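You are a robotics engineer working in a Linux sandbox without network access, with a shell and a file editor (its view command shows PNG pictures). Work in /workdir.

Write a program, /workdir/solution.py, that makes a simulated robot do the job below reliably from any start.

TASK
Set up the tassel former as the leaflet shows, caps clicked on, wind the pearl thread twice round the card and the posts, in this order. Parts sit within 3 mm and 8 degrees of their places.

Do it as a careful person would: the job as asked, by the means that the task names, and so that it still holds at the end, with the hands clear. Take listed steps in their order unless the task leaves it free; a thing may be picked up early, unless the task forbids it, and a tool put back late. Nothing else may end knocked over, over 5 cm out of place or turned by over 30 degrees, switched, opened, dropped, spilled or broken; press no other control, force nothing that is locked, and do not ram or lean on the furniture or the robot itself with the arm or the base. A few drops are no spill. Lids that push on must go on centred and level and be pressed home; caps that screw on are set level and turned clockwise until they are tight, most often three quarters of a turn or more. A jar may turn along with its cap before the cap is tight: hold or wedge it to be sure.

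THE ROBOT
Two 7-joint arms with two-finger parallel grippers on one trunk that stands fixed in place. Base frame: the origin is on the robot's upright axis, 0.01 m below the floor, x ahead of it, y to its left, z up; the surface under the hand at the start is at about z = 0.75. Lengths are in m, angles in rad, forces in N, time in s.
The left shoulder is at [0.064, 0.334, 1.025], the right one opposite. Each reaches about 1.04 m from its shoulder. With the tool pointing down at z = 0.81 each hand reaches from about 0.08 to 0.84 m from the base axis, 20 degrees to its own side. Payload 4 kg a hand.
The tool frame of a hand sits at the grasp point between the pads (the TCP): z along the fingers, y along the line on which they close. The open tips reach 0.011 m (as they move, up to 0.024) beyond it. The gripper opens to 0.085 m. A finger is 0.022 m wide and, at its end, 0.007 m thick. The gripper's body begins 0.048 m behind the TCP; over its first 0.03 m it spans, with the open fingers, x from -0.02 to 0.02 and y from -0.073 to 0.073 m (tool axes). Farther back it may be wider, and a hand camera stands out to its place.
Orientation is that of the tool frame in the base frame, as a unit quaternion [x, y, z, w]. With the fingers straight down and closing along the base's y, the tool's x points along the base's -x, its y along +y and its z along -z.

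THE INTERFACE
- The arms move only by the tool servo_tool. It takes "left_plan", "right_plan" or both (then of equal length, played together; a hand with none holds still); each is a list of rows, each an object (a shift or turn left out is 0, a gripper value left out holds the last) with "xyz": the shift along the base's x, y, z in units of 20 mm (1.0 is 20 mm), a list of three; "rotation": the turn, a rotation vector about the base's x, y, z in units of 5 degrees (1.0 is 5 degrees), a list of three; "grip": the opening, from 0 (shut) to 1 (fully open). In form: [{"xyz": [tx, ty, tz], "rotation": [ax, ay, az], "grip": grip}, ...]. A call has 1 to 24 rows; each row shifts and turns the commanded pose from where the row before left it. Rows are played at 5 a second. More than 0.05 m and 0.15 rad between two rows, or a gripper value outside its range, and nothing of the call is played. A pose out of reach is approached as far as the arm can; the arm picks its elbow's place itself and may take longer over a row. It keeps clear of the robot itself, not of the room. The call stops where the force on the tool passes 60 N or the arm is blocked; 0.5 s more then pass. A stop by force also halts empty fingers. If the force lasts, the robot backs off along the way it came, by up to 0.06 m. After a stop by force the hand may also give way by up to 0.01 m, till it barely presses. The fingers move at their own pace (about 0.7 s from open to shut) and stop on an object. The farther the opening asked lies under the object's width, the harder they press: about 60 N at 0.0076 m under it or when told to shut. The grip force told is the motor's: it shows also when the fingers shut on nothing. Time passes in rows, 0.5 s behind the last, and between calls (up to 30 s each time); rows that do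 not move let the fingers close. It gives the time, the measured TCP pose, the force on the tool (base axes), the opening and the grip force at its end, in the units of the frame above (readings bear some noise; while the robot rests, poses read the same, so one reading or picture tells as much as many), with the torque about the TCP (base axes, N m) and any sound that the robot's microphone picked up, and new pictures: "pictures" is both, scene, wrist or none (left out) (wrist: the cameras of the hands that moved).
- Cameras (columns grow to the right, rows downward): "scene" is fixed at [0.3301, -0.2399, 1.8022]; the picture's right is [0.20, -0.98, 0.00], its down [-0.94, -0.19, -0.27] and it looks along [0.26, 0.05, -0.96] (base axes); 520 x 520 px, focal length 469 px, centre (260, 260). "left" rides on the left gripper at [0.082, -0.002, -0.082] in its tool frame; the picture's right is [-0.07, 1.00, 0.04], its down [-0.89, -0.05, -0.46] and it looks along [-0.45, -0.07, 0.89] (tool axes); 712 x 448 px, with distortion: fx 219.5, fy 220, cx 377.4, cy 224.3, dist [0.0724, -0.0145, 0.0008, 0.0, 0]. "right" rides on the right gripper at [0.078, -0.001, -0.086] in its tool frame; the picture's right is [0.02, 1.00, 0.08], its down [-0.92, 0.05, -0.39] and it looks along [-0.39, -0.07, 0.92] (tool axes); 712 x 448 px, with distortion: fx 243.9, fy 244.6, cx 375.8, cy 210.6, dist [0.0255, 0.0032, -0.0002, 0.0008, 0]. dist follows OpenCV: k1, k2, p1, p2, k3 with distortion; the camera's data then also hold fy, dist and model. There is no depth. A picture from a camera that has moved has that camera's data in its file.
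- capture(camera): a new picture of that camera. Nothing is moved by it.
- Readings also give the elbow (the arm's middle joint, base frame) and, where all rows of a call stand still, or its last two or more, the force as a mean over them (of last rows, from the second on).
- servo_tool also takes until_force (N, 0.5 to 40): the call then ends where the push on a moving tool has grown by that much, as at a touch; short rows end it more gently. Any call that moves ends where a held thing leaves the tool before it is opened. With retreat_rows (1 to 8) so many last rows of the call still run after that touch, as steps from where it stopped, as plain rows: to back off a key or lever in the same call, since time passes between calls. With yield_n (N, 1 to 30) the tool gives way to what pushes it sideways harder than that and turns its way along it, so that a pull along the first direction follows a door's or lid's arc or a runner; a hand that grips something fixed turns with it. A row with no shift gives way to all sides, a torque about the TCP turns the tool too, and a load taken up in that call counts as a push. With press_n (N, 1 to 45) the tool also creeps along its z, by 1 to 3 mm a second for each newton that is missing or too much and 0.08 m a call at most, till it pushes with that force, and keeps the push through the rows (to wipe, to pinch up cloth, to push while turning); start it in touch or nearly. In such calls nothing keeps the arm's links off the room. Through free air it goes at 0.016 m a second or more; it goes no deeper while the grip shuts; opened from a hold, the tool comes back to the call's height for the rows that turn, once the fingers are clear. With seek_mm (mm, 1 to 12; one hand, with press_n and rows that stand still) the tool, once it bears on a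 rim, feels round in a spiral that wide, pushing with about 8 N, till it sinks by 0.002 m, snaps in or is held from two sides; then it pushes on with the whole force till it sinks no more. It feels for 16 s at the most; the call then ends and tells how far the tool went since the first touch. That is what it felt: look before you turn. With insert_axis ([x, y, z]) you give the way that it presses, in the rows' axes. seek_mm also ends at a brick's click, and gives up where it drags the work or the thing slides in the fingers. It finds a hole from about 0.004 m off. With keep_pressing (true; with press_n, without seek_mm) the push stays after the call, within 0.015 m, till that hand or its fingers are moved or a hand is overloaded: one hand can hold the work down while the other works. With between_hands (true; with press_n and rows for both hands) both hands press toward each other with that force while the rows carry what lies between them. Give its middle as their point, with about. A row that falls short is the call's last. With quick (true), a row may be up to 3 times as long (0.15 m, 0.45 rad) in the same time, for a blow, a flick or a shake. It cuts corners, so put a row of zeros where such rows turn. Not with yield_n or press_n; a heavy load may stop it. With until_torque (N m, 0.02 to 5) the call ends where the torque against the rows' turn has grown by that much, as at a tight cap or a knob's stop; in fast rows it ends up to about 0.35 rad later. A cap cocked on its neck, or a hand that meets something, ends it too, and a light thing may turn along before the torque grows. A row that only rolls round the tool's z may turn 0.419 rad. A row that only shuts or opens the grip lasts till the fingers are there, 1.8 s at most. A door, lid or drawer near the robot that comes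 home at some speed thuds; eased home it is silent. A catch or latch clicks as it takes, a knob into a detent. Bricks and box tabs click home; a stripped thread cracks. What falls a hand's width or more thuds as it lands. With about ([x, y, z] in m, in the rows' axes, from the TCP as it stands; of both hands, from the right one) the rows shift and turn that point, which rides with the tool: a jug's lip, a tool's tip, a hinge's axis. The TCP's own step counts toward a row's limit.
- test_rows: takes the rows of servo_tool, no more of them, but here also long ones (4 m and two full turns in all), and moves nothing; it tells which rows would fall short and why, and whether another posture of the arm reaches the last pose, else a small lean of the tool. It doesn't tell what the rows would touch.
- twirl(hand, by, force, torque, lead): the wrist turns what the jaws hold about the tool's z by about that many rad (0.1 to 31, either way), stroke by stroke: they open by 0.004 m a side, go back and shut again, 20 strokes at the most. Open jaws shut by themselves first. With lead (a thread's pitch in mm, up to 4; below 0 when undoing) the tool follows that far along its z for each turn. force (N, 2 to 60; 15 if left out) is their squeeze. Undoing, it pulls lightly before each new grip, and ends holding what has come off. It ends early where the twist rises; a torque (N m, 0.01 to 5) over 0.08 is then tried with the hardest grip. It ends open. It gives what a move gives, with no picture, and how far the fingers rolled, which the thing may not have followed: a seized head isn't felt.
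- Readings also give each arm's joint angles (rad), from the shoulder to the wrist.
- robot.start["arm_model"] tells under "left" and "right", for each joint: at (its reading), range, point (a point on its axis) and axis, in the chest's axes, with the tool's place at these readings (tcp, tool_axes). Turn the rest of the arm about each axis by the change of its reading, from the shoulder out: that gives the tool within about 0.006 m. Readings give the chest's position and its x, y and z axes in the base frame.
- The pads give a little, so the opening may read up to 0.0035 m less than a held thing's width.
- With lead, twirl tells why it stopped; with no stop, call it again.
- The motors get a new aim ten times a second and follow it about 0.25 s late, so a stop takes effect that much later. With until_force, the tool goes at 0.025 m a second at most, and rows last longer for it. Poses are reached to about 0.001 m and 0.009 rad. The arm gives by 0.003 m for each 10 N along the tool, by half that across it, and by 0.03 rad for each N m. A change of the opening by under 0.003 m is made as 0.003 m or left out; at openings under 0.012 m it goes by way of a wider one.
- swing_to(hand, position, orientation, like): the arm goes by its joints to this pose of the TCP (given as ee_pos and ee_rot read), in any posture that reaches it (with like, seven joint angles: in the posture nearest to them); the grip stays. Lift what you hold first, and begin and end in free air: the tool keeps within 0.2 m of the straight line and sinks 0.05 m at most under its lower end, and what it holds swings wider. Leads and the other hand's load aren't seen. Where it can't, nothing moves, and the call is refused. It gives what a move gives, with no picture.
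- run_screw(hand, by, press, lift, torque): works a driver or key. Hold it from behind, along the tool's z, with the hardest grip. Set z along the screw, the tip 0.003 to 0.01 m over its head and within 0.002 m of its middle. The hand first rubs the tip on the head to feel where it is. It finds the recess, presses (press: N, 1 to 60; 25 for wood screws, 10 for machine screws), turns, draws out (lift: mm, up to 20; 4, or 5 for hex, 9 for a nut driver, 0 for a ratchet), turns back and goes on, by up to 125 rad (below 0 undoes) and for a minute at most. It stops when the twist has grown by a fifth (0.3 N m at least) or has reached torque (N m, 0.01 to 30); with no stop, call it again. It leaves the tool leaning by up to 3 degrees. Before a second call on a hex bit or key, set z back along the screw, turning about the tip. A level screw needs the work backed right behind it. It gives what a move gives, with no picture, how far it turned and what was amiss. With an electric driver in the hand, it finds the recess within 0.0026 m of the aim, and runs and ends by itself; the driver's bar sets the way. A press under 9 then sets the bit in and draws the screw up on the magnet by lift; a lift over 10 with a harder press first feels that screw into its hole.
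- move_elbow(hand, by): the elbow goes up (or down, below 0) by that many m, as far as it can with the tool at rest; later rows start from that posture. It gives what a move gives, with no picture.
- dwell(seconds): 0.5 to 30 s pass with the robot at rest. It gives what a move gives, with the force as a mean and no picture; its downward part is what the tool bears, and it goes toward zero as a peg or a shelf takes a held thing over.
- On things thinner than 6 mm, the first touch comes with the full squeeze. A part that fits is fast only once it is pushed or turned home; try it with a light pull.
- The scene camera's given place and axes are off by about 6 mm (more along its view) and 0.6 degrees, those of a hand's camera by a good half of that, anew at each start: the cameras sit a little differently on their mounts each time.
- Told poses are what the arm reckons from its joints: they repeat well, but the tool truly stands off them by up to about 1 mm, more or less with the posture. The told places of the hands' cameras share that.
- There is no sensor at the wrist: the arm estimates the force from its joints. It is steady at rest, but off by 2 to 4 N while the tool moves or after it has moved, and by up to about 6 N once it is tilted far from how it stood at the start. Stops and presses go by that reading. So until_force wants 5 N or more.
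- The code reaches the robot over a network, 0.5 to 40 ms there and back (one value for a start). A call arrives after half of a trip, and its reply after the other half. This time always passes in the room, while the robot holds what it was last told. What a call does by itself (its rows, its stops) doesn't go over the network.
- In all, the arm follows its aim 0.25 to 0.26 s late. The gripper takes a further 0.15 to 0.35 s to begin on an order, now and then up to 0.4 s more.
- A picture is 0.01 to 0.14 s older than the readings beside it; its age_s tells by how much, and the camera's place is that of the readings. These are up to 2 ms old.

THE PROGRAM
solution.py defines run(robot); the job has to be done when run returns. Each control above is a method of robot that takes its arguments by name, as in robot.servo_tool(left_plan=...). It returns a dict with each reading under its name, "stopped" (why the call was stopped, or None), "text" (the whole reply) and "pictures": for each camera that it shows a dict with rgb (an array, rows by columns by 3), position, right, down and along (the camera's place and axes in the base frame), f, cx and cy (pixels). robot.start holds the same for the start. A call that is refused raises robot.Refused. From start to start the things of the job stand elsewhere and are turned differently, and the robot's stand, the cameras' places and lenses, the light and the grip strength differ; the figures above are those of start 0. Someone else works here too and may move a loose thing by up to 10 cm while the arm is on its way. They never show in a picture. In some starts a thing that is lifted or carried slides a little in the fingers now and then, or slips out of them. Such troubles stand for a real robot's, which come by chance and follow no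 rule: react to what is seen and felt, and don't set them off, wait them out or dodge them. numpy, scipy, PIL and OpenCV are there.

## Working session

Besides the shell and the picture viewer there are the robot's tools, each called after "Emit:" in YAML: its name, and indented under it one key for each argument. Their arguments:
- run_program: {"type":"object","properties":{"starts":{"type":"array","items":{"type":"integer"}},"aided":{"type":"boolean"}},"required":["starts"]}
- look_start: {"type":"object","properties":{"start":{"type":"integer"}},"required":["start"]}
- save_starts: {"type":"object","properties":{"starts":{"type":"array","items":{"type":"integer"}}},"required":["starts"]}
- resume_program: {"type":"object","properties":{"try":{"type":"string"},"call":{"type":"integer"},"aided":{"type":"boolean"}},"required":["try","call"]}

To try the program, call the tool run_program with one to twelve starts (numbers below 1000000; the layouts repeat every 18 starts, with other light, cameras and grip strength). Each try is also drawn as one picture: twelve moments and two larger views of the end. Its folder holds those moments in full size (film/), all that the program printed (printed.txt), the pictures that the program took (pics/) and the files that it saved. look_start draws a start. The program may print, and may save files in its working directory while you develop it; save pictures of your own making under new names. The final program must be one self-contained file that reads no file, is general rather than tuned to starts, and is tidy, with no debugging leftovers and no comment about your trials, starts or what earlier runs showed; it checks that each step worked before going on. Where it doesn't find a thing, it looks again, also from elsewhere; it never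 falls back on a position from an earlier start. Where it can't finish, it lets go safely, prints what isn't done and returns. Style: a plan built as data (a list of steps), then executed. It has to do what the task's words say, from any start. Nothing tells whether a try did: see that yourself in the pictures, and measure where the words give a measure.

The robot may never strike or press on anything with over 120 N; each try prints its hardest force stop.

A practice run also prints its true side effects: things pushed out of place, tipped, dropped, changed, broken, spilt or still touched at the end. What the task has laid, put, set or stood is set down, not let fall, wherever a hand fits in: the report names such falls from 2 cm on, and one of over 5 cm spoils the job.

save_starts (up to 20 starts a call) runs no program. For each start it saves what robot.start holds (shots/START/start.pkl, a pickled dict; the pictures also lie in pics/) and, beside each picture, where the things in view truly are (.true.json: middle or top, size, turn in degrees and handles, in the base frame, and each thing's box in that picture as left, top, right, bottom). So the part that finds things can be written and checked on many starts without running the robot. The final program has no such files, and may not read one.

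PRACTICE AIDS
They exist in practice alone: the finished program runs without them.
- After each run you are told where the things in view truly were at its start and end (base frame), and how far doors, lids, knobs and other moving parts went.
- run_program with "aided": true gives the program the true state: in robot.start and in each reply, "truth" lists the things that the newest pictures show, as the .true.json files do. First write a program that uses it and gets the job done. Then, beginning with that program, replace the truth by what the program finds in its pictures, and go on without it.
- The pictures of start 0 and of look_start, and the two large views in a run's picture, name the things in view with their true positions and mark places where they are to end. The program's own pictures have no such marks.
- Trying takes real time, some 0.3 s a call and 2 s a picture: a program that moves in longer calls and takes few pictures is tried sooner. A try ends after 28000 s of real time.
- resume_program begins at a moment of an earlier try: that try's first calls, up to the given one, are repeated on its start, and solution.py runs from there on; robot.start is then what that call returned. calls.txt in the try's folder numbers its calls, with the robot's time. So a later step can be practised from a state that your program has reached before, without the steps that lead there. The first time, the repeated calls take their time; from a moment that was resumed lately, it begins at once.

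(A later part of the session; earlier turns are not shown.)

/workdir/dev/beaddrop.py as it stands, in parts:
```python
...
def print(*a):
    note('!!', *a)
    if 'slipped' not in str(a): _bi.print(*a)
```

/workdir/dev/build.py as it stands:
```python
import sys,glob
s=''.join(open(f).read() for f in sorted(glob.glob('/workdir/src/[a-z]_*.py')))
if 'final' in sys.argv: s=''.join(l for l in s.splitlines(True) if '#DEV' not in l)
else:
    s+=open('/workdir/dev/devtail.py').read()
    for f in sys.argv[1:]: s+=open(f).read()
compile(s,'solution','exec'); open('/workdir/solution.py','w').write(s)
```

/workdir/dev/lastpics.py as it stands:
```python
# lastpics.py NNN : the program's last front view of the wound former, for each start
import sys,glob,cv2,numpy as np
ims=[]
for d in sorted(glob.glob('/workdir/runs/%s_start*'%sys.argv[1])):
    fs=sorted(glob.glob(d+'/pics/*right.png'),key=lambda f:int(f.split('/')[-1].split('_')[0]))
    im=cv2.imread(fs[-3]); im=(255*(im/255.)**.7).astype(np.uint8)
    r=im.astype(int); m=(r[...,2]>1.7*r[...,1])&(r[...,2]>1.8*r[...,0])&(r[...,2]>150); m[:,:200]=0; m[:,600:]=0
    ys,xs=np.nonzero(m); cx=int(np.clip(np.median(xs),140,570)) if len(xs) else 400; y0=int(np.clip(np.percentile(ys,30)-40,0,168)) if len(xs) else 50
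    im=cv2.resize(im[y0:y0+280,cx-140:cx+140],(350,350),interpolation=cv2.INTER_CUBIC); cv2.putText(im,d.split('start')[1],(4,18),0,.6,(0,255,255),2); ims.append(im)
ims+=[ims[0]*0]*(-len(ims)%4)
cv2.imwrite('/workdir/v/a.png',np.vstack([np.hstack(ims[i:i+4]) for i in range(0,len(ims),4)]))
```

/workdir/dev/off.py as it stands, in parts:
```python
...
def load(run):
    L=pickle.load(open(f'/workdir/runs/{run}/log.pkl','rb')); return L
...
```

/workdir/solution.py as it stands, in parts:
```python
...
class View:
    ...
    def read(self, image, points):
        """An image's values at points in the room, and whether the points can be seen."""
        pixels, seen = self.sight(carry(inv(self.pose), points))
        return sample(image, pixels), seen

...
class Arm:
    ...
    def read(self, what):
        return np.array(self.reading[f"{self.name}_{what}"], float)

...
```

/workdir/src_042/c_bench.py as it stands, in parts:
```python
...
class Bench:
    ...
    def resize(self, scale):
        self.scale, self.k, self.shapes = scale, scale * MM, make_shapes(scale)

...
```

View /workdir/v/a.png

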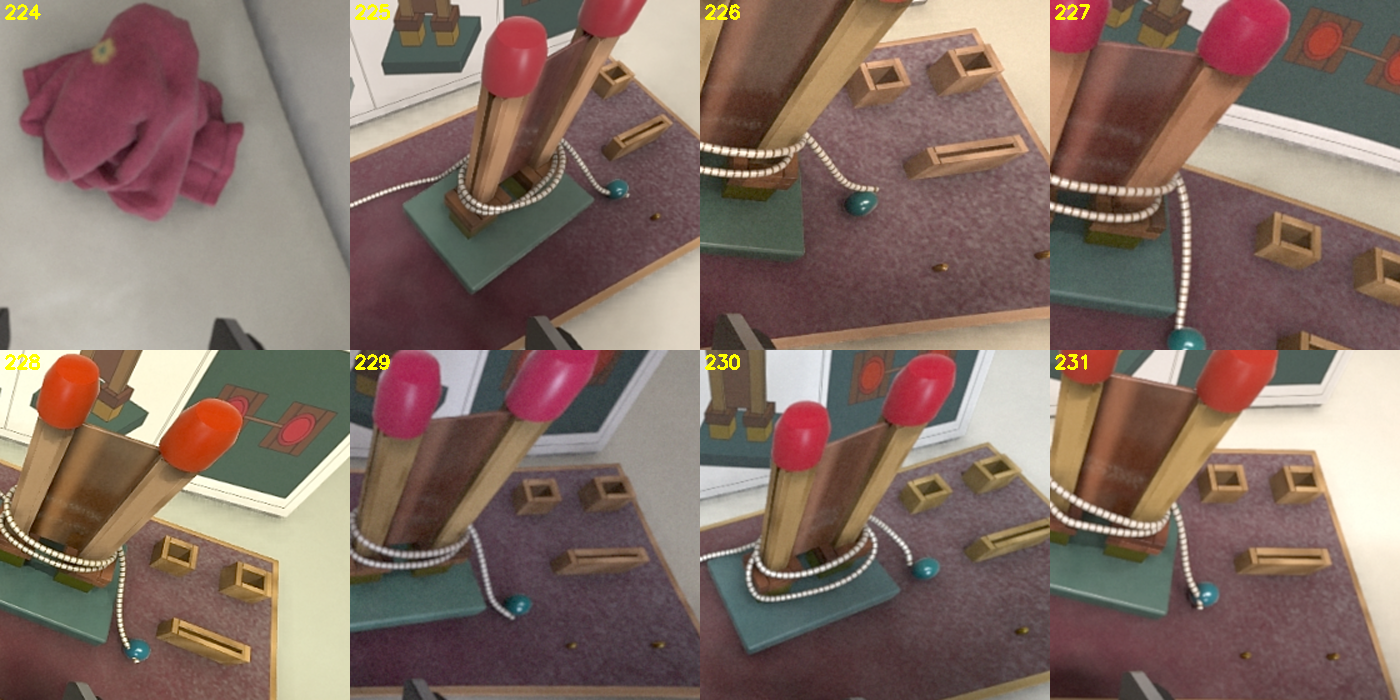

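View /workdir/runs/044_start224/film.png

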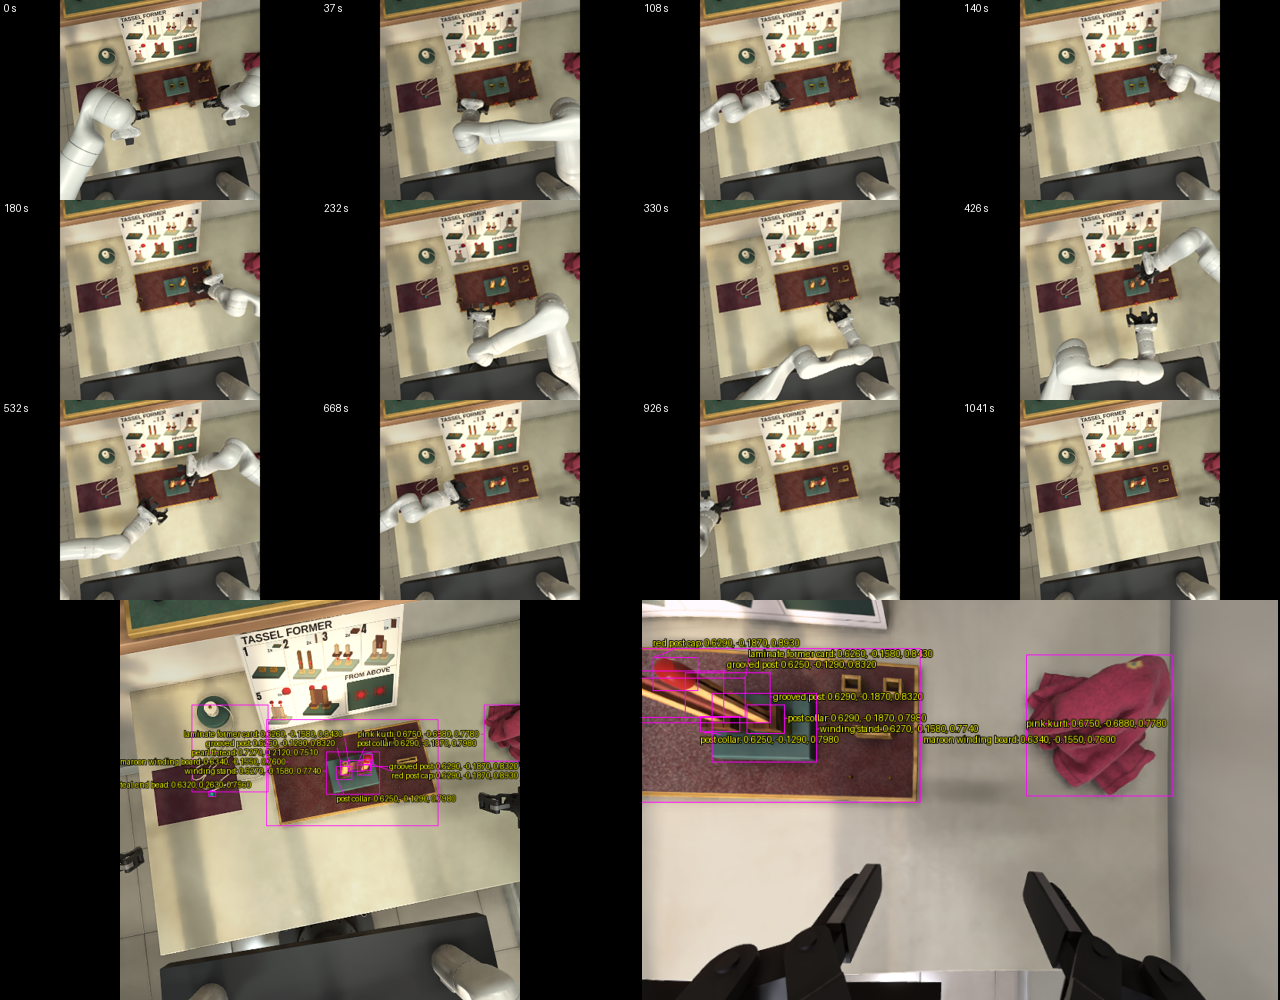

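```bash
cd /workdir/dev && sed -n '/^#230/,/^#249/p' ../runs/044_start224/log.txt | cut -c1-200; python3 - <<'E'
import pickle
R=pickle.load(open('/workdir/runs/044_start224/rec.pkl','rb'))
for n in range(230,250):
    name,kw,r=R[n]
    caps=[(t['centre'],t.get('tilt')) for t in r.get('truth') or [] if 'cap' in t['name'] and 'centre' in t]
    print(n,name,r.get('clock'),r.get('right_ee_pos'),r.get('right_finger_gap'),r.get('right_grasp_force'),r.get('heard'),str(r.get('stopped'))[:50],caps if r.get('pictures') or n in(235,236,237) else '')
E
```

```text
#230 inspect cap [0.83 0.72 0.66 0.69 0.69] <-0.6 -0.6 -1.8 y-0 t4/0>
#230  plan True right 1.02 [-21.8 15.0 3.3] 16.9 37.7 0
#232  over <-0.8 -0.7 -1.8 y-0 t4/0> [0.67]
#234  gap 24.0 23.7
#236    heard/stop thud stopped in row 10 (right hand): the held thing left the tool
#236 !! cap clicked on the left post: the cap slipped out of the fingers
#237    heard/stop thud, thud None
#241  register <0.2 -0.7 -1.2 y-1 t0/0> [0.60 0.63]
#241  SEATED cap <-3.9 57.3 -5.6 y-0 t0/0> [-0.31 -0.46 -2.9] [-0.42]
#249 hunt cap [] None
230 capture None None None None None None [([0.527, -0.347, 0.765], 0), ([0.628, -0.187, 0.893], 0)]
231 servo_tool 586.5 [0.5264, -0.3492, 0.8208] 0.0378 0.1 None None 
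232 capture None None None None None None [([0.527, -0.347, 0.765], 0), ([0.628, -0.187, 0.893], 0)]
233 servo_tool 589.1 [0.5265, -0.3501, 0.7809] 0.0378 0.0 None None 
234 servo_tool 590.2 [0.5264, -0.3502, 0.781] 0.024 32.5 None None 
235 servo_tool 591.5 [0.5264, -0.3499, 0.8111] 0.024 32.5 None None [([0.526, -0.348, 0.795], 0), ([0.629, -0.187, 0.893], 0)]
236 servo_tool 594.5 [0.5361, -0.3291, 0.9448] 0.0192 0.1 thud stopped in row 10 (right hand): the held thing lef [([0.317, -0.308, 0.765], 28), ([0.629, -0.187, 0.893], 0)]
237 servo_tool 598.7 [0.5097, -0.0486, 0.9159] 0.0851 0.0 thud, thud None [([0.341, -0.221, 0.018], 90), ([0.629, -0.187, 0.893], 0)]
238 capture None None None None None None [([0.341, -0.221, 0.018], 90), ([0.629, -0.187, 0.893], 0)]
239 move_elbow 600.5 [0.5099, -0.0487, 0.9157] 0.0851 0.0 None None 
240 servo_tool 604.8 [0.5598, -0.257, 0.9156] 0.0851 0.1 None None 
241 capture None None None None None None [([0.341, -0.221, 0.018], 90), ([0.629, -0.187, 0.893], 0)]
242 servo_tool 609.7 [0.4264, -0.1935, 0.9464] 0.0851 0.0 None None 
243 capture None None None None None None [([0.341, -0.221, 0.018], 90), ([0.629, -0.187, 0.893], 0)]
244 move_elbow 611.4 [0.4265, -0.1935, 0.9461] 0.0851 0.0 None None 
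245 servo_tool 616.7 [0.4731, -0.4986, 0.9458] 0.0851 0.1 None None 
246 servo_tool 617.6 [0.473, -0.4982, 0.9458] 0.0851 0.0 None None 
247 capture None None None None None None [([0.341, -0.221, 0.018], 90), ([0.629, -0.187, 0.893], 0)]
248 servo_tool 621.2 [0.4913, -0.3346, 0.9585] 0.0851 0.1 None None 
249 capture None None None None None None [([0.341, -0.221, 0.018], 90), ([0.629, -0.187, 0.893], 0)]
```

```bash
cd /workdir/dev && python3 build.py final && python3 unused.py; awk 'length>120' ../solution.py | wc -l; grep -nE "DEV|note\(|stash|show\(|versus|truth|open\(|pickle|\.last\b|print\(" ../solution.py; wc -l ../solution.py; python3 -m pyflakes ../solution.py 2>&1 | head; rm -rf ../src_042; cp -r ../src ../src_045; cp ../solution.py ../src_045/final.txt; head -40 ../solution.py; grep -nE "#" ../solution.py | grep -v -- "-----" | cut -c1-170
```

```text
unused def run
unused def __init__
unused def __init__
unused def __init__
unused def __init__
unused def __init__
unused def __init__
unused def __init__
attrs set()
0
916:    def gap_is_open(self, views):
2033:            there, high = (high and merit > SURE, True) if bench.gap_is_open(views) else (merit > 0.2, False)
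2121:            print(f"{step.aim}: {trouble}")
2136:            print("Not done:", "; ".join(step.aim for step in PLAN[number:-1]))
2138:    print("The former is set up and the thread is wound twice round it.")
2138 ../solution.py
python3.13: No module named pyflakes
"""Set up the tassel former and wind the pearl thread twice round it.

The right hand builds, the left hand watches from the side and fetches what lies
out of the right hand's reach. Things are found by fitting models of them to the
hand cameras' pictures. Poses are 4x4 matrices; models are given in millimetres.
"""
import contextlib
import copy
import itertools
from typing import Callable, NamedTuple

import cv2
import numpy as np
from scipy import ndimage, signal
from scipy.sparse.csgraph import dijkstra
from scipy.spatial import KDTree
from scipy.spatial.transform import Rotation

X, Y, Z = np.eye(3)
MM = 0.001
WORK_HEIGHT = 0.75
DEG = np.pi / 180
CORNERS = np.array(list(itertools.product((-1.0, 1.0), repeat=3)))
inv, norm = np.linalg.inv, np.linalg.norm


# ---------------------------------------------------------------- geometry

def frame(place=(0, 0, 0), axes=np.eye(3)):
    pose = np.eye(4)
    pose[:3, :3], pose[:3, 3] = axes, place
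    return pose


def turn(axis, degrees):
    return frame(axes=Rotation.from_rotvec(axis * degrees * DEG).as_matrix())


def raised(pose, height):
    return frame(height * Z) @ pose
285:# From log RGB to brightness, red over green and green over blue.
586:# The ways in which each kind of part can lie, each with the turn after which it looks the same.
595:# How far right of the board's middle the things that are not of this job begin, in mm.
597:# How much room it may take to get a fallen card up again.
936:# How far the elbow may stand out to the side, in degrees about the line from shoulder to wrist.
938:# The joint angles that are used: clear of the joints' ends, and of a straight shoulder, elbow or wrist.
1104:        # A joint that is hurried lags, and the others make up for it, which throws the elbow off.
1149:    widths: dict        # turn of the closing line from the part's y: (width, cost)
1150:    grip_height: float  # of the gripped point, along the part's z
1151:    offset: float       # how far that point may lie off the pads' middle line
1152:    bite: tuple         # how far it lies inside the pads: at least, and at best
1153:    lean: float         # of the fingers, at best
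1154:    seat: float = 0     # height of the part's middle over the stand's foot
1155:    entry: float = 0    # height over the seat at which it meets what guides it
1156:    hover: float = 0    # height over the seat at which it is lined up
1172:# A fallen card is lifted by one end to this slope, with the fingers this far open, and then taken by its faces.
1179:    pick: np.ndarray        # the tool pose that takes the part
1182:    spin: float             # turn of the closing line from the part's y
1183:    end_lean: float         # the lean at which the part lies as wanted
1184:    put: np.ndarray = None  # the tool pose that sets it down
1185:    short: float = 0        # the last bit of the way, which it slides by itself where the fingers do not fit
1494:# Where the board may be looked for from: the camera's place, heading and lean.
1496:# Views of the board, with the camera's place in the board's frame. The first has bare table behind the fingers.
1504:# Sideways tries, in mm, when a part meets the rim of its guide.
1507:# Bearings of the bead from the stand, counted on through the turns. The thread comes from the left and
1508:# behind; it has made two full turns when it runs on in that direction, to the right and a little forward.
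1550:        routes, ample = [], 0.026 if arm.part and arm.part.kind == "post" else 0.013  # a post may slide down
1651:        # The card shows only its edge from up here: its holder counts as filled until it is looked at closely.
2061:        if abs(wrap(self.wound)) > 50:  # from behind the former, the gripper hides the stand
```

```bash
cd /workdir/dev && python3 - <<'E'
import symtable,builtins
src=open('/workdir/solution.py').read(); g={}; exec(compile(src,'s','exec'),g)
def walk(t):
    for s in t.get_symbols():
        if s.is_global() and s.is_referenced() and s.get_name() not in g and not hasattr(builtins,s.get_name()): print('undefined',t.get_name(),s.get_name())
        if t.get_type()=='function' and s.is_local() and not s.is_referenced() and not s.get_name().startswith(('_','.')) and not any(s.get_name() in [x.get_name() for x in c.get_symbols()] for c in t.get_children()): print('unused local',t.get_name(),s.get_name())
    for c in t.get_children(): walk(c)
walk(symtable.symtable(src,'s','exec'))
E
```

```text
unused local in_sight eye
unused local in_sight points
unused local turned around
unused local turned r
unused local turned z
unused local placed pose
unused local make_shapes scale
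unused local layout steps
unused local layout mount
unused local layout board
unused local layout stand
unused local layout size
unused local tone_at points
unused local loose kind
unused local solids but
unused local spots level
unused local perches shape
unused local guesses period
unused local slippage post
unused local gap_is_open gap
unused local placed pose
unused local prepare may_move
unused local move grip
unused local all_round width
unused local scoop_way axes
unused local scoop_way hinge
unused local grasps total
unused local with_put headings
unused local look_round height
unused local look_round straight
unused local look_round ahead
unused local look_round left
unused local tour eye
unused local tour heading
unused local tour lean
unused local sightings view
unused local sightings pose
unused local scoop higher
unused local make_room card
```

Emit:
run_program:
  starts: [4000,4001,4002,4003,4004,4005,4006,4007,4008,4009,4010,4011]

```text
start 4000: the program ran to its end; ended at 770 s after 317 calls; force stops 0; side effects: none; picture: runs/045_start4000/film.png
truly, at the start (base frame, m): grooved post middle [0.78, -0.223, 0.81], turned 94.0 degrees; post collar middle [0.668, 0.102, 0.756], turned 102.0 degrees; grooved post middle [0.763, -0.299, 0.81], turned 77.0 degrees; post collar middle [0.619, -0.188, 0.756], turned -172.0 degrees; laminate former card middle [0.71, -0.261, 0.79], turned -86.0 degrees; red post cap middle [0.568, -0.143, 0.749], turned -53.0 degrees; red post cap middle [0.638, -0.115, 0.759], turned -67.0 degrees; pearl thread middle [0.779, 0.268, 0.744]; card top [0.707, -0.051, 0.827], turned 108.0 degrees; maroon winding board middle [0.701, -0.096, 0.754], turned -86.0 degrees; winding stand middle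 [0.716, -0.079, 0.768], turned -72.0 degrees
truly, at the end (base frame, m): grooved post middle [0.725, -0.106, 0.825], turned 108.0 degrees; post collar middle [0.725, -0.107, 0.792], turned 108.0 degrees; grooved post middle [0.707, -0.051, 0.825], turned 108.0 degrees; post collar middle [0.708, -0.051, 0.792], turned 108.0 degrees; laminate former card middle [0.716, -0.079, 0.837], turned -72.0 degrees; red post cap middle [0.707, -0.052, 0.886], turned 7.0 degrees; red post cap middle [0.725, -0.106, 0.886], turned -53.0 degrees; pearl thread middle [0.769, 0.018, 0.775]; card top [0.707, -0.051, 0.827], turned 108.0 degrees; pink kurti middle [0.761, -0.626, 0.772], its own corners (two of the hem, then the upper outer ends) [[0.75, -0.548, 0.742], [0.764, -0.619, 0.742], [0.667, -0.683, 0.741], [0.834, -0.566, 0.741]], the middle of its top edge [0.745, -0.712, 0.745], 20% lying open; teal end bead middle [0.691, -0.18, 0.758], turned 47.0 degrees
collar on the left post: the collar slipped out of the fingers
The former is set up and the thread is wound twice round it.

start 4001: the program ran to its end; ended at 724 s after 292 calls; force stops 0; side effects: none; picture: runs/045_start4001/film.png
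truly, at the start (base frame, m): grooved post middle [0.721, -0.301, 0.814], turned 102.0 degrees; post collar middle [0.572, 0.047, 0.759], turned 112.0 degrees; grooved post middle [0.685, -0.402, 0.814], turned 84.0 degrees; post collar middle [0.586, -0.015, 0.761], turned -67.0 degrees; laminate former card middle [0.643, -0.354, 0.794], turned -97.0 degrees; red post cap middle [0.528, -0.463, 0.754], turned 84.0 degrees; red post cap middle [0.546, -0.073, 0.754], turned 60.0 degrees; pearl thread middle [0.913, 0.178, 0.748]; card top [0.688, -0.172, 0.831], turned 73.0 degrees; winding stand middle [0.679, -0.2, 0.772], turned -107.0 degrees; maroon winding board middle [0.665, -0.191, 0.759], turned -97.0 degrees; pink kurti middle [0.622, -0.722, 0.777], its own corners (two of the hem, then the upper outer ends) [[0.627, -0.643, 0.746], [0.627, -0.716, 0.746], [0.519, -0.76, 0.746], [0.705, -0.677, 0.746]], the middle of its top edge [0.59, -0.803, 0.75], 20% lying open
truly, at the end (base frame, m): grooved post middle [0.672, -0.226, 0.83], turned 72.0 degrees; post collar middle [0.69, -0.171, 0.796], turned 72.0 degrees; grooved post middle [0.69, -0.171, 0.83], turned 72.0 degrees; post collar middle [0.672, -0.226, 0.796], turned -108.0 degrees; laminate former card middle [0.681, -0.198, 0.841], turned -107.0 degrees; red post cap middle [0.672, -0.225, 0.89], turned 143.0 degrees; red post cap middle [0.689, -0.171, 0.89], turned 127.0 degrees; pearl thread middle [0.763, -0.1, 0.779]; card top [0.69, -0.171, 0.831], turned 72.0 degrees; teal end bead middle [0.647, -0.286, 0.762], turned 16.0 degrees; pink kurti middle [0.622, -0.722, 0.777], its own corners (two of the hem, then the upper outer ends) [[0.627, -0.643, 0.746], [0.627, -0.716,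 0.746], [0.519, -0.76, 0.746], [0.705, -0.677, 0.746]], the middle of its top edge [0.59, -0.803, 0.75], 20% lying open; winding stand middle [0.681, -0.198, 0.772], turned -108.0 degrees; maroon winding board middle [0.666, -0.189, 0.759], turned -97.0 degrees
The former is set up and the thread is wound twice round it.

start 4002: the program ran to its end; ended at 759 s after 309 calls; force stops 0; side effects: none; picture: runs/045_start4002/film.png
truly, at the start (base frame, m): grooved post middle [0.704, -0.286, 0.806], turned 74.0 degrees; post collar middle [0.678, 0.093, 0.751], turned 139.0 degrees; grooved post middle [0.727, -0.344, 0.806], turned 89.0 degrees; post collar middle [0.53, -0.288, 0.75], turned -67.0 degrees; laminate former card middle [0.658, -0.312, 0.787], turned -91.0 degrees; red post cap middle [0.595, -0.183, 0.757], turned 62.0 degrees; red post cap middle [0.686, -0.405, 0.748], turned 171.0 degrees; pearl thread middle [0.726, 0.164, 0.743]; card top [0.688, -0.124, 0.823], turned 88.0 degrees; teal end bead middle [0.634, 0.253, 0.749], turned 129.0 degrees; maroon winding board middle [0.665, -0.151, 0.752], turned -91.0 degrees; winding stand middle [0.687, -0.152, 0.766], turned -92.0 degrees; pink kurti middle [0.671, -0.685, 0.771], its own corners (two of the hem, then the upper outer ends) [[0.668, -0.605, 0.741], [0.675, -0.678, 0.74], [0.571, -0.732, 0.74], [0.749, -0.632, 0.74]], the middle of its top edge [0.646, -0.768, 0.744], 20% lying open
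truly, at the end (base frame, m): grooved post middle [0.686, -0.18, 0.822], turned 88.0 degrees; post collar middle [0.686, -0.18, 0.789], turned 88.0 degrees; grooved post middle [0.688, -0.124, 0.822], turned 88.0 degrees; post collar middle [0.689, -0.124, 0.789], turned -92.0 degrees; laminate former card middle [0.687, -0.152, 0.833], turned -93.0 degrees; red post cap middle [0.686, -0.18, 0.88], turned 94.0 degrees; red post cap middle [0.688, -0.125, 0.88], turned 147.0 degrees; pearl thread middle [0.732, -0.044, 0.776]; card top [0.688, -0.124, 0.823], turned 88.0 degrees; teal end bead middle [0.657, -0.247, 0.758], turned 2.0 degrees; pink kurti middle [0.671, -0.685, 0.771], its own corners (two of the hem, then the upper outer ends) [[0.668, -0.605, 0.741], [0.675, -0.678, 0.74], [0.571, -0.732, 0.74], [0.749, -0.632, 0.74]], the middle of its top edge [0.646, -0.768, 0.744], 20% lying open; maroon winding board middle [0.665, -0.151, 0.752], turned -91.0 degrees; winding stand middle [0.687, -0.152, 0.766], turned -92.0 degrees
collar on the left post: the collar slipped out of the fingers
The former is set up and the thread is wound twice round it.

start 4003: the program ran to its end; ended at 708 s after 286 calls; force stops 0; side effects: none; picture: runs/045_start4003/film.png
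truly, at the start (base frame, m): grooved post middle [0.729, -0.201, 0.811], turned 89.0 degrees; post collar middle [0.571, -0.165, 0.761], turned -65.0 degrees; grooved post middle [0.735, -0.234, 0.811], turned 100.0 degrees; post collar middle [0.58, 0.187, 0.751], turned -98.0 degrees; laminate former card middle [0.661, -0.231, 0.792], turned -91.0 degrees; red post cap middle [0.728, -0.391, 0.754], turned -98.0 degrees; red post cap middle [0.643, -0.355, 0.754], turned -3.0 degrees; pearl thread middle [0.779, 0.29, 0.749]; card top [0.666, -0.064, 0.828], turned 95.0 degrees; teal end bead middle [0.601, 0.337, 0.755], turned 128.0 degrees; pink kurti middle [0.727, -0.63, 0.777], its own corners (two of the hem, then the upper outer ends) [[0.717, -0.552, 0.747], [0.73, -0.623, 0.747], [0.632, -0.686, 0.747], [0.8, -0.571, 0.747]], the middle of its top edge [0.71, -0.716, 0.751], 20% lying open; winding stand middle [0.669, -0.092, 0.772], turned -85.0 degrees; maroon winding board middle [0.666, -0.074, 0.759], turned -91.0 degrees
truly, at the end (base frame, m): grooved post middle [0.667, -0.064, 0.826], turned 95.0 degrees; post collar middle [0.667, -0.064, 0.794], turned -85.0 degrees; grooved post middle [0.671, -0.119, 0.826], turned 95.0 degrees; post collar middle [0.671, -0.119, 0.794], turned -86.0 degrees; laminate former card middle [0.669, -0.092, 0.837], turned -85.0 degrees; red post cap middle [0.667, -0.065, 0.884], turned -1.0 degrees; red post cap middle [0.671, -0.119, 0.884], turned 24.0 degrees; pearl thread middle [0.727, 0.011, 0.779]; card top [0.667, -0.064, 0.828], turned 95.0 degrees; pink kurti middle [0.727, -0.63, 0.777], its own corners (two of the hem, then the upper outer ends) [[0.717, -0.552, 0.747], [0.73, -0.623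, 0.747], [0.632, -0.686, 0.747], [0.8, -0.571, 0.747]], the middle of its top edge [0.71, -0.716, 0.751], 20% lying open; teal end bead middle [0.619, -0.186, 0.764], turned 0.0 degrees
The former is set up and the thread is wound twice round it.

start 4004: the program ran to its end; ended at 763 s after 309 calls; force stops 0; side effects: none; picture: runs/045_start4004/film.png
truly, at the start (base frame, m): grooved post middle [0.708, -0.287, 0.816], turned 89.0 degrees; post collar middle [0.576, 0.067, 0.762], turned -109.0 degrees; grooved post middle [0.711, -0.351, 0.816], turned 92.0 degrees; post collar middle [0.511, -0.232, 0.76], turned -75.0 degrees; laminate former card middle [0.637, -0.322, 0.796], turned -88.0 degrees; red post cap middle [0.526, -0.348, 0.765], turned 157.0 degrees; red post cap middle [0.527, -0.141, 0.765], turned -152.0 degrees; pearl thread middle [0.727, 0.211, 0.751]; card top [0.625, -0.129, 0.833], turned 94.0 degrees; teal end bead middle [0.632, 0.257, 0.756], turned 35.0 degrees; winding stand middle [0.626, -0.159, 0.774], turned -86.0 degrees; maroon winding board middle [0.634, -0.156, 0.76], turned -88.0 degrees; pink kurti middle [0.675, -0.688, 0.778], its own corners (two of the hem, then the upper outer ends) [[0.667, -0.609, 0.748], [0.678, -0.681, 0.747], [0.578, -0.741, 0.747], [0.749, -0.63, 0.747]], the middle of its top edge [0.655, -0.773, 0.751], 20% lying open
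truly, at the end (base frame, m): grooved post middle [0.628, -0.187, 0.832], turned 94.0 degrees; post collar middle [0.628, -0.188, 0.798], turned -87.0 degrees; grooved post middle [0.625, -0.13, 0.832], turned 94.0 degrees; post collar middle [0.625, -0.129, 0.798], turned -87.0 degrees; laminate former card middle [0.626, -0.158, 0.843], turned -88.0 degrees; red post cap middle [0.627, -0.187, 0.893], turned -119.0 degrees; red post cap middle [0.625, -0.13, 0.893], turned -102.0 degrees; pearl thread middle [0.677, -0.046, 0.783]; card top [0.625, -0.129, 0.833], turned 94.0 degrees; teal end bead middle [0.596, -0.266, 0.763], turned -5.0 degrees; pink kurti middle [0.675, -0.688, 0.778], its own corners (two of the hem, then the upper outer ends) [[0.667, -0.609, 0.748], [0.678, -0.681, 0.747], [0.578, -0.741, 0.747], [0.749, -0.63, 0.747]], the middle of its top edge [0.655, -0.773, 0.751], 20% lying open; winding stand middle [0.627, -0.158, 0.774], turned -86.0 degrees; maroon winding board middle [0.634, -0.156, 0.76], turned -88.0 degrees
The former is set up and the thread is wound twice round it.

start 4005: the program ran to its end; ended at 787 s after 314 calls; force stops 0; side effects: none; picture: runs/045_start4005/film.png
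truly, at the start (base frame, m): grooved post middle [0.699, -0.367, 0.803], turned 92.0 degrees; post collar middle [0.573, 0.049, 0.74], turned 78.0 degrees; grooved post middle [0.701, -0.431, 0.803], turned 92.0 degrees; post collar middle [0.493, -0.194, 0.746], turned 8.0 degrees; laminate former card middle [0.628, -0.401, 0.783], turned -88.0 degrees; red post cap middle [0.561, -0.488, 0.743], turned 156.0 degrees; red post cap middle [0.498, -0.331, 0.743], turned -2.0 degrees; pearl thread middle [0.682, 0.109, 0.739]; card top [0.614, -0.216, 0.82], turned 102.0 degrees; winding stand middle [0.62, -0.245, 0.762], turned -78.0 degrees; pink kurti middle [0.661, -0.769, 0.766], its own corners (two of the hem, then the upper outer ends) [[0.654, -0.69, 0.736], [0.664, -0.762, 0.735], [0.564, -0.821, 0.735], [0.736, -0.712, 0.735]], the middle of its top edge [0.64, -0.853, 0.739], 20% lying open; maroon winding board middle [0.626, -0.236, 0.748], turned -88.0 degrees; teal end bead middle [0.533, 0.159, 0.742], turned 144.0 degrees; former leaflet middle [0.877, -0.296, 0.867], turned -91.0 degrees
truly, at the end (base frame, m): grooved post middle [0.626, -0.273, 0.819], turned 102.0 degrees; post collar middle [0.626, -0.273, 0.785], turned 102.0 degrees; grooved post middle [0.614, -0.217, 0.819], turned 102.0 degrees; post collar middle [0.614, -0.217, 0.785], turned -78.0 degrees; laminate former card middle [0.62, -0.245, 0.83], turned -78.0 degrees; red post cap middle [0.614, -0.217, 0.879], turned 78.0 degrees; red post cap middle [0.626, -0.273, 0.879], turned 37.0 degrees; pearl thread middle [0.664, -0.139, 0.769]; card top [0.614, -0.216, 0.82], turned 102.0 degrees; teal end bead middle [0.572, -0.349, 0.752], turned -62.0 degrees; winding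 stand middle [0.62, -0.245, 0.762], turned -78.0 degrees; maroon winding board middle [0.627, -0.236, 0.748], turned -88.0 degrees; pink kurti middle [0.661, -0.769, 0.766], its own corners (two of the hem, then the upper outer ends) [[0.654, -0.69, 0.736], [0.664, -0.762, 0.735], [0.564, -0.821, 0.735], [0.736, -0.712, 0.735]], the middle of its top edge [0.64, -0.853, 0.739], 20% lying open
The former is set up and the thread is wound twice round it.

start 4006: the program ran to its end; ended at 721 s after 286 calls; force stops 0; side effects: none; picture: runs/045_start4006/film.png
truly, at the start (base frame, m): grooved post middle [0.674, -0.28, 0.818], turned 87.0 degrees; post collar middle [0.514, -0.087, 0.765], turned 91.0 degrees; grooved post middle [0.651, -0.337, 0.818], turned 85.0 degrees; post collar middle [0.532, -0.202, 0.765], turned 154.0 degrees; laminate former card middle [0.601, -0.309, 0.798], turned -93.0 degrees; red post cap middle [0.493, -0.262, 0.768], turned 125.0 degrees; red post cap middle [0.516, -0.411, 0.758], turned -171.0 degrees; pearl thread middle [0.733, 0.293, 0.755]; card top [0.624, -0.099, 0.835], turned 73.0 degrees; winding stand middle [0.615, -0.127, 0.777], turned -107.0 degrees; maroon winding board middle [0.613, -0.145, 0.763], turned -93.0 degrees; reel holder middle [0.811, 0.197, 0.772], turned -107.0 degrees; teal end bead middle [0.703, 0.358, 0.759], turned 114.0 degrees; pink kurti middle [0.603, -0.678, 0.781], its own corners (two of the hem, then the upper outer ends) [[0.603, -0.599, 0.751], [0.607, -0.672, 0.751], [0.502, -0.722, 0.75], [0.683, -0.628, 0.75]], the middle of its top edge [0.575, -0.761, 0.754], 20% lying open; yellow thumb nut middle [0.718, -0.416, 1.406], turned 87.0 degrees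; brass bush middle [0.745, 0.063, 1.407], turned -93.0 degrees
truly, at the end (base frame, m): grooved post middle [0.623, -0.099, 0.833], turned 73.0 degrees; post collar middle [0.606, -0.154, 0.8], turned 73.0 degrees; grooved post middle [0.607, -0.154, 0.834], turned 73.0 degrees; post collar middle [0.624, -0.099, 0.8], turned 73.0 degrees; laminate former card middle [0.615, -0.127, 0.845], turned -106.0 degrees; red post cap middle [0.623, -0.1, 0.894], turned -171.0 degrees; red post cap middle [0.607, -0.154, 0.894], turned -131.0 degrees; pearl thread middle [0.654, -0.012, 0.785]; card top [0.624, -0.099, 0.835], turned 73.0 degrees; pink kurti middle [0.603, -0.678, 0.781], its own corners (two of the hem, then the upper outer ends) [[0.603, -0.599, 0.751], [0.607, -0.672, 0.751], [0.502, -0.722, 0.75], [0.683, -0.628, 0.75]], the middle of its top edge [0.575, -0.761, 0.754], 20% lying open; teal end bead middle [0.58, -0.227, 0.766], turned -18.0 degrees; maroon winding board middle [0.613, -0.145, 0.763], turned -93.0 degrees; winding stand middle [0.615, -0.127, 0.777], turned -107.0 degrees
The former is set up and the thread is wound twice round it.

start 4007: the program ran to its end; ended at 772 s after 322 calls; force stops 0; side effects: none; picture: runs/045_start4007/film.png
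truly, at the start (base frame, m): grooved post middle [0.755, -0.217, 0.799], turned 95.0 degrees; post collar middle [0.595, 0.005, 0.748], turned -7.0 degrees; grooved post middle [0.751, -0.302, 0.799], turned 89.0 degrees; post collar middle [0.55, -0.1, 0.738], turned 159.0 degrees; laminate former card middle [0.682, -0.27, 0.78], turned -91.0 degrees; red post cap middle [0.599, -0.303, 0.751], turned 81.0 degrees; red post cap middle [0.711, -0.399, 0.741], turned 48.0 degrees; pearl thread middle [0.745, 0.311, 0.738]; card top [0.701, -0.078, 0.816], turned 103.0 degrees; winding stand middle [0.708, -0.105, 0.759], turned -77.0 degrees; maroon winding board middle [0.689, -0.111, 0.746], turned -91.0 degrees
truly, at the end (base frame, m): grooved post middle [0.715, -0.132, 0.815], turned 103.0 degrees; post collar middle [0.714, -0.133, 0.782], turned -77.0 degrees; grooved post middle [0.702, -0.078, 0.815], turned 103.0 degrees; post collar middle [0.702, -0.078, 0.782], turned 103.0 degrees; laminate former card middle [0.708, -0.106, 0.826], turned -77.0 degrees; red post cap middle [0.702, -0.079, 0.873], turned 93.0 degrees; red post cap middle [0.715, -0.132, 0.873], turned 151.0 degrees; pearl thread middle [0.732, 0.014, 0.77]; card top [0.702, -0.078, 0.816], turned 103.0 degrees; pink kurti middle [0.695, -0.644, 0.764], its own corners (two of the hem, then the upper outer ends) [[0.693, -0.565, 0.734], [0.699, -0.637, 0.734], [0.596, -0.691, 0.734], [0.774, -0.591, 0.734]], the middle of its top edge [0.671, -0.728, 0.738], 20% lying open; teal end bead middle [0.679, -0.206, 0.75], turned 4.0 degrees
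collar on the right post: the collar slipped out of the fingers
The former is set up and the thread is wound twice round it.

start 4008: the program ran to its end; ended at 709 s after 295 calls; force stops 0; side effects: none; picture: runs/045_start4008/film.png
truly, at the start (base frame, m): grooved post middle [0.767, -0.305, 0.806], turned 84.0 degrees; post collar middle [0.663, 0.121, 0.743], turned -15.0 degrees; grooved post middle [0.761, -0.368, 0.806], turned 84.0 degrees; post collar middle [0.621, -0.155, 0.753], turned -46.0 degrees; laminate former card middle [0.693, -0.329, 0.786], turned -96.0 degrees; red post cap middle [0.751, -0.425, 0.746], turned 146.0 degrees; red post cap middle [0.629, -0.328, 0.756], turned -111.0 degrees; pearl thread middle [0.927, 0.275, 0.74]; card top [0.719, -0.158, 0.823], turned 86.0 degrees; winding stand middle [0.716, -0.187, 0.764], turned -94.0 degrees; pink kurti middle [0.677, -0.698, 0.769], its own corners (two of the hem, then the upper outer ends) [[0.68, -0.619, 0.738], [0.681, -0.691, 0.738], [0.574, -0.737, 0.738], [0.759, -0.651, 0.738]], the middle of its top edge [0.645, -0.779, 0.742], 20% lying open; maroon winding board middle [0.713, -0.166, 0.751], turned -96.0 degrees
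truly, at the end (base frame, m): grooved post middle [0.715, -0.216, 0.822], turned 86.0 degrees; post collar middle [0.719, -0.159, 0.788], turned -94.0 degrees; grooved post middle [0.719, -0.159, 0.822], turned 86.0 degrees; post collar middle [0.714, -0.217, 0.788], turned -95.0 degrees; laminate former card middle [0.717, -0.187, 0.833], turned -95.0 degrees; red post cap middle [0.719, -0.159, 0.882], turned 150.0 degrees; red post cap middle [0.715, -0.215, 0.882], turned -57.0 degrees; pearl thread middle [0.787, -0.082, 0.772]; card top [0.719, -0.158, 0.823], turned 86.0 degrees; teal end bead middle [0.663, -0.28, 0.754], turned -80.0 degrees; pink kurti middle [0.677, -0.698, 0.769], its own corners (two of the hem, then the upper outer ends) [[0.68, -0.619, 0.738], [0.681, -0.691, 0.738], [0.574, -0.737, 0.738], [0.759, -0.651, 0.738]], the middle of its top edge [0.645, -0.779, 0.742], 20% lying open; winding stand middle [0.717, -0.187, 0.764], turned -94.0 degrees
The former is set up and the thread is wound twice round it.

start 4009: the program ran to its end; ended at 670 s after 266 calls; force stops 0; side effects: none; picture: runs/045_start4009/film.png
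truly, at the start (base frame, m): grooved post middle [0.76, -0.289, 0.816], turned 92.0 degrees; post collar middle [0.549, -0.053, 0.758], turned 48.0 degrees; grooved post middle [0.738, -0.36, 0.816], turned 93.0 degrees; post collar middle [0.59, -0.201, 0.762], turned 51.0 degrees; laminate former card middle [0.689, -0.324, 0.796], turned -88.0 degrees; red post cap middle [0.663, -0.268, 0.765], turned -108.0 degrees; red post cap middle [0.562, -0.308, 0.756], turned -57.0 degrees; pearl thread middle [0.813, 0.227, 0.751]; card top [0.672, -0.117, 0.833], turned 99.0 degrees; winding stand middle [0.677, -0.146, 0.774], turned -81.0 degrees; teal end bead middle [0.663, 0.279, 0.756], turned 108.0 degrees; maroon winding board middle [0.688, -0.16, 0.76], turned -88.0 degrees
truly, at the end (base frame, m): grooved post middle [0.672, -0.118, 0.831], turned 99.0 degrees; post collar middle [0.672, -0.118, 0.798], turned -81.0 degrees; grooved post middle [0.682, -0.174, 0.831], turned 99.0 degrees; post collar middle [0.681, -0.175, 0.798], turned 99.0 degrees; laminate former card middle [0.677, -0.146, 0.842], turned -81.0 degrees; red post cap middle [0.682, -0.174, 0.891], turned -109.0 degrees; red post cap middle [0.672, -0.118, 0.891], turned -60.0 degrees; pearl thread middle [0.739, -0.051, 0.781]; card top [0.672, -0.117, 0.833], turned 99.0 degrees; teal end bead middle [0.645, -0.244, 0.765], turned 40.0 degrees; pink kurti middle [0.724, -0.692, 0.779], its own corners (two of the hem, then the upper outer ends) [[0.717, -0.613, 0.748], [0.727, -0.685, 0.748], [0.627, -0.744, 0.748], [0.799, -0.635, 0.748]], the middle of its top edge [0.703, -0.777, 0.752], 20% lying open; winding stand middle [0.677, -0.146, 0.774], turned -81.0 degrees; maroon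 winding board middle [0.688, -0.16, 0.76], turned -88.0 degrees
The former is set up and the thread is wound twice round it.

start 4010: the program ran to its end; ended at 1214 s after 489 calls; force stops 0; side effects: none; picture: runs/045_start4010/film.png
truly, at the start (base frame, m): grooved post middle [0.681, -0.345, 0.809], turned 92.0 degrees; post collar middle [0.565, -0.015, 0.758], turned -175.0 degrees; grooved post middle [0.694, -0.412, 0.809], turned 84.0 degrees; post collar middle [0.581, 0.072, 0.748], turned -63.0 degrees; laminate former card middle [0.628, -0.374, 0.79], turned -96.0 degrees; red post cap middle [0.531, -0.463, 0.751], turned 135.0 degrees; red post cap middle [0.502, -0.151, 0.751], turned 146.0 degrees; pearl thread middle [0.786, 0.215, 0.748]; card top [0.668, -0.176, 0.826], turned 90.0 degrees; maroon winding board middle [0.649, -0.216, 0.756], turned -96.0 degrees; winding stand middle [0.668, -0.204, 0.769], turned -90.0 degrees; teal end bead middle [0.628, 0.143, 0.751], turned -157.0 degrees
truly, at the end (base frame, m): grooved post middle [0.668, -0.232, 0.824], turned 90.0 degrees; post collar middle [0.669, -0.177, 0.792], turned 90.0 degrees; grooved post middle [0.668, -0.177, 0.824], turned 90.0 degrees; post collar middle [0.668, -0.232, 0.792], turned -90.0 degrees; laminate former card middle [0.668, -0.204, 0.835], turned -90.0 degrees; red post cap middle [0.668, -0.232, 0.882], turned 149.0 degrees; red post cap middle [0.668, -0.177, 0.882], turned 55.0 degrees; pearl thread middle [0.741, -0.087, 0.776]; card top [0.668, -0.176, 0.826], turned 90.0 degrees; teal end bead middle [0.638, -0.301, 0.76], turned -162.0 degrees; maroon winding board middle [0.649, -0.216, 0.756], turned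 -96.0 degrees; pink kurti middle [0.61, -0.749, 0.774], its own corners (two of the hem, then the upper outer ends) [[0.614, -0.669, 0.744], [0.614, -0.742, 0.744], [0.507, -0.787, 0.744], [0.692, -0.702, 0.744]], the middle of its top edge [0.578, -0.829, 0.747], 20% lying open; winding stand middle [0.668, -0.204, 0.769], turned -90.0 degrees
left post in its socket: the post slipped out of the fingers
collar on the right post: the collar slipped out of the fingers
collar on the left post: the collar slipped out of the fingers
cap clicked on the left post: the cap slipped out of the fingers
The former is set up and the thread is wound twice round it.

start 4011: the program ran to its end; ended at 717 s after 294 calls; force stops 0; side effects: none; picture: runs/045_start4011/film.png
truly, at the start (base frame, m): grooved post middle [0.707, -0.294, 0.797], turned 85.0 degrees; post collar middle [0.567, -0.184, 0.746], turned -21.0 degrees; grooved post middle [0.726, -0.365, 0.797], turned 83.0 degrees; post collar middle [0.596, -0.051, 0.746], turned 117.0 degrees; laminate former card middle [0.661, -0.328, 0.778], turned -97.0 degrees; red post cap middle [0.53, -0.336, 0.74], turned -169.0 degrees; red post cap middle [0.531, -0.266, 0.74], turned -168.0 degrees; pearl thread middle [0.78, 0.222, 0.736]; card top [0.701, -0.159, 0.814], turned 69.0 degrees; maroon winding board middle [0.682, -0.171, 0.744], turned -97.0 degrees; winding stand middle [0.691, -0.185, 0.758], turned -111.0 degrees; teal end bead middle [0.73, 0.334, 0.741], turned 78.0 degrees; reel holder middle [0.884, 0.125, 0.754], turned -102.0 degrees
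truly, at the end (base frame, m): grooved post middle [0.681, -0.211, 0.812], turned 69.0 degrees; post collar middle [0.701, -0.16, 0.78], turned -111.0 degrees; grooved post middle [0.701, -0.159, 0.812], turned 69.0 degrees; post collar middle [0.681, -0.211, 0.78], turned 69.0 degrees; laminate former card middle [0.691, -0.185, 0.823], turned -111.0 degrees; red post cap middle [0.681, -0.211, 0.87], turned -99.0 degrees; red post cap middle [0.701, -0.16, 0.87], turned -99.0 degrees; pearl thread middle [0.729, -0.064, 0.765]; card top [0.701, -0.159, 0.814], turned 69.0 degrees; teal end bead middle [0.655, -0.271, 0.75], turned 9.0 degrees; pink kurti middle [0.64, -0.703, 0.763], its own corners (two of the hem, then the upper outer ends) [[0.645, -0.624, 0.733], [0.645, -0.697, 0.733], [0.537, -0.741, 0.732], [0.723, -0.657, 0.732]], the middle of its top edge [0.608, -0.784, 0.736], 20% lying open; winding stand middle [0.691, -0.185, 0.758], turned -111.0 degrees; maroon winding board middle [0.682, -0.171, 0.744], turned -97.0 degrees
The former is set up and the thread is wound twice round it.
```

```bash
cd /workdir/dev && python3 lastpics.py 045; cmp ../solution.py ../src_045/final.txt && cmp ../solution.py ../runs/045_start4011/solution.py && echo "solution.py is the version that was run"; for d in ../runs/045_*; do echo "$(basename $d): $(tr '\n' '|' < $d/printed.txt | cut -c1-330)"; done
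```

```text
solution.py is the version that was run
045_start4000: collar on the left post: the collar slipped out of the fingers|The former is set up and the thread is wound twice round it.|
045_start4001: The former is set up and the thread is wound twice round it.|
045_start4002: collar on the left post: the collar slipped out of the fingers|The former is set up and the thread is wound twice round it.|
045_start4003: The former is set up and the thread is wound twice round it.|
045_start4004: The former is set up and the thread is wound twice round it.|
045_start4005: The former is set up and the thread is wound twice round it.|
045_start4006: The former is set up and the thread is wound twice round it.|
045_start4007: collar on the right post: the collar slipped out of the fingers|The former is set up and the thread is wound twice round it.|
045_start4008: The former is set up and the thread is wound twice round it.|
045_start4009: The former is set up and the thread is wound twice round it.|
045_start4010: left post in its socket: the post slipped out of the fingers|collar on the right post: the collar slipped out of the fingers|collar on the left post: the collar slipped out of the fingers|cap clicked on the left post: the cap slipped out of the fingers|The former is set up and the thread is wound twice round it.|
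045_start4011: The former is set up and the thread is wound twice round it.|
```

View /workdir/v/a.png

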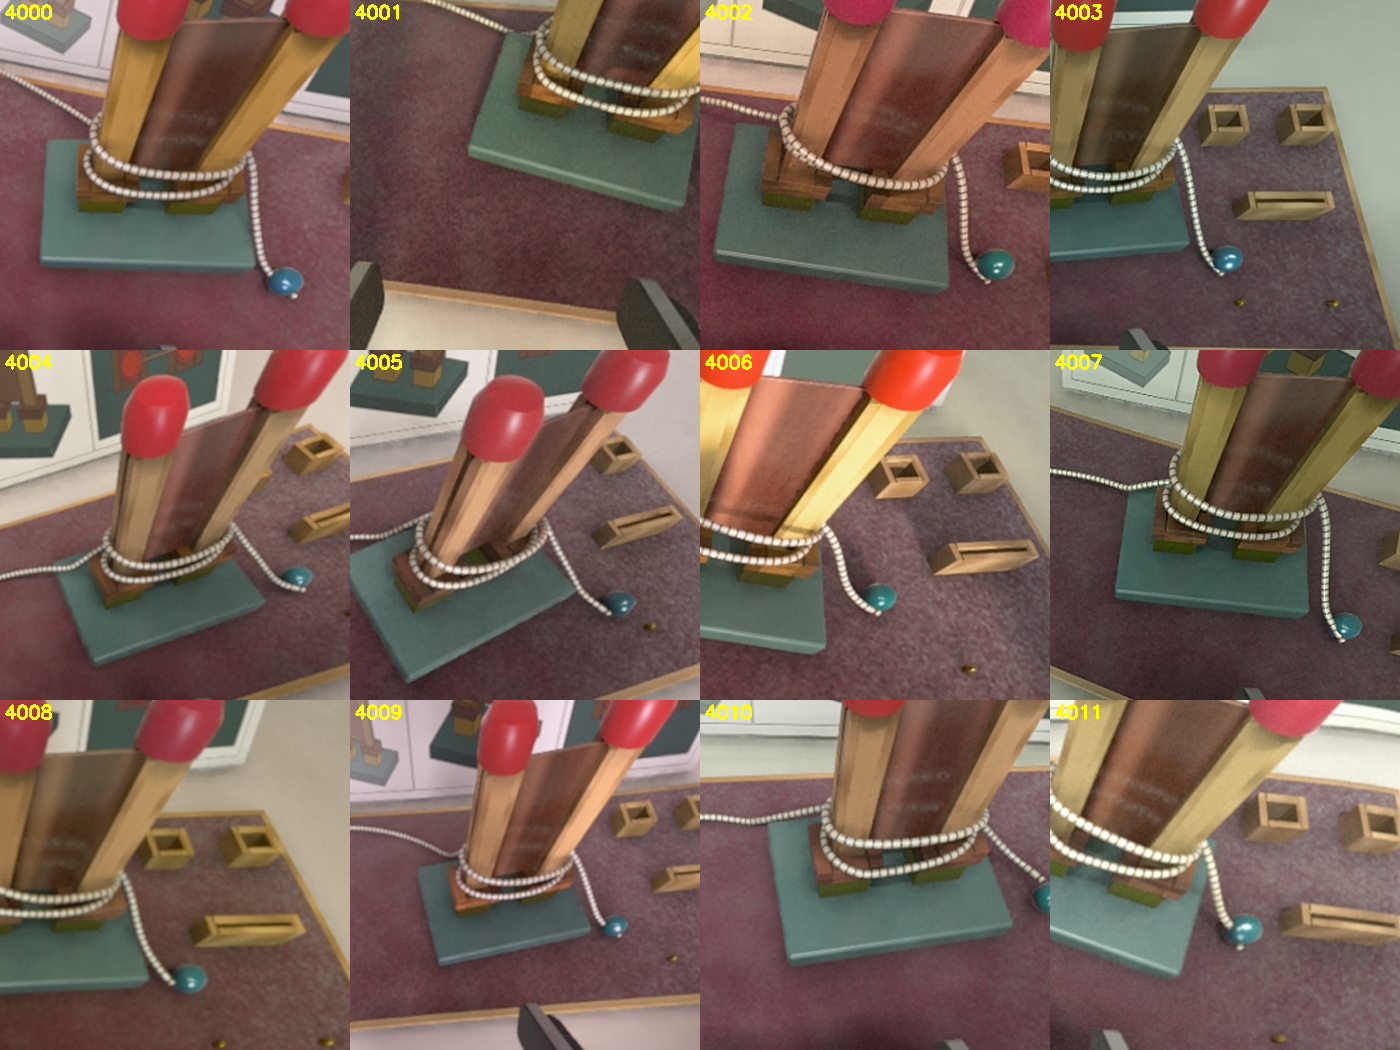

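```bash
cd /workdir/dev && python3 - <<'E'
import cv2,numpy as np,glob
fs=sorted(glob.glob('/workdir/runs/045_start4002/pics/*right.png'),key=lambda f:int(f.split('/')[-1].split('_')[0]))
ims=[]
for f in [fs[-5],fs[-3],fs[-2],fs[-1]]:
    im=cv2.imread(f); im=(255*(im/255.)**.7).astype(np.uint8)[:300,170:570]
    im=cv2.resize(im,None,fx=2,fy=2,interpolation=cv2.INTER_CUBIC); cv2.putText(im,f.split('/')[-1],(4,18),0,.6,(0,255,255),2); ims.append(im)
cv2.imwrite('/workdir/v/b4002.png',np.vstack([np.hstack(ims[:2]),np.hstack(ims[2:])]))
E
```

```text
(no output)
```

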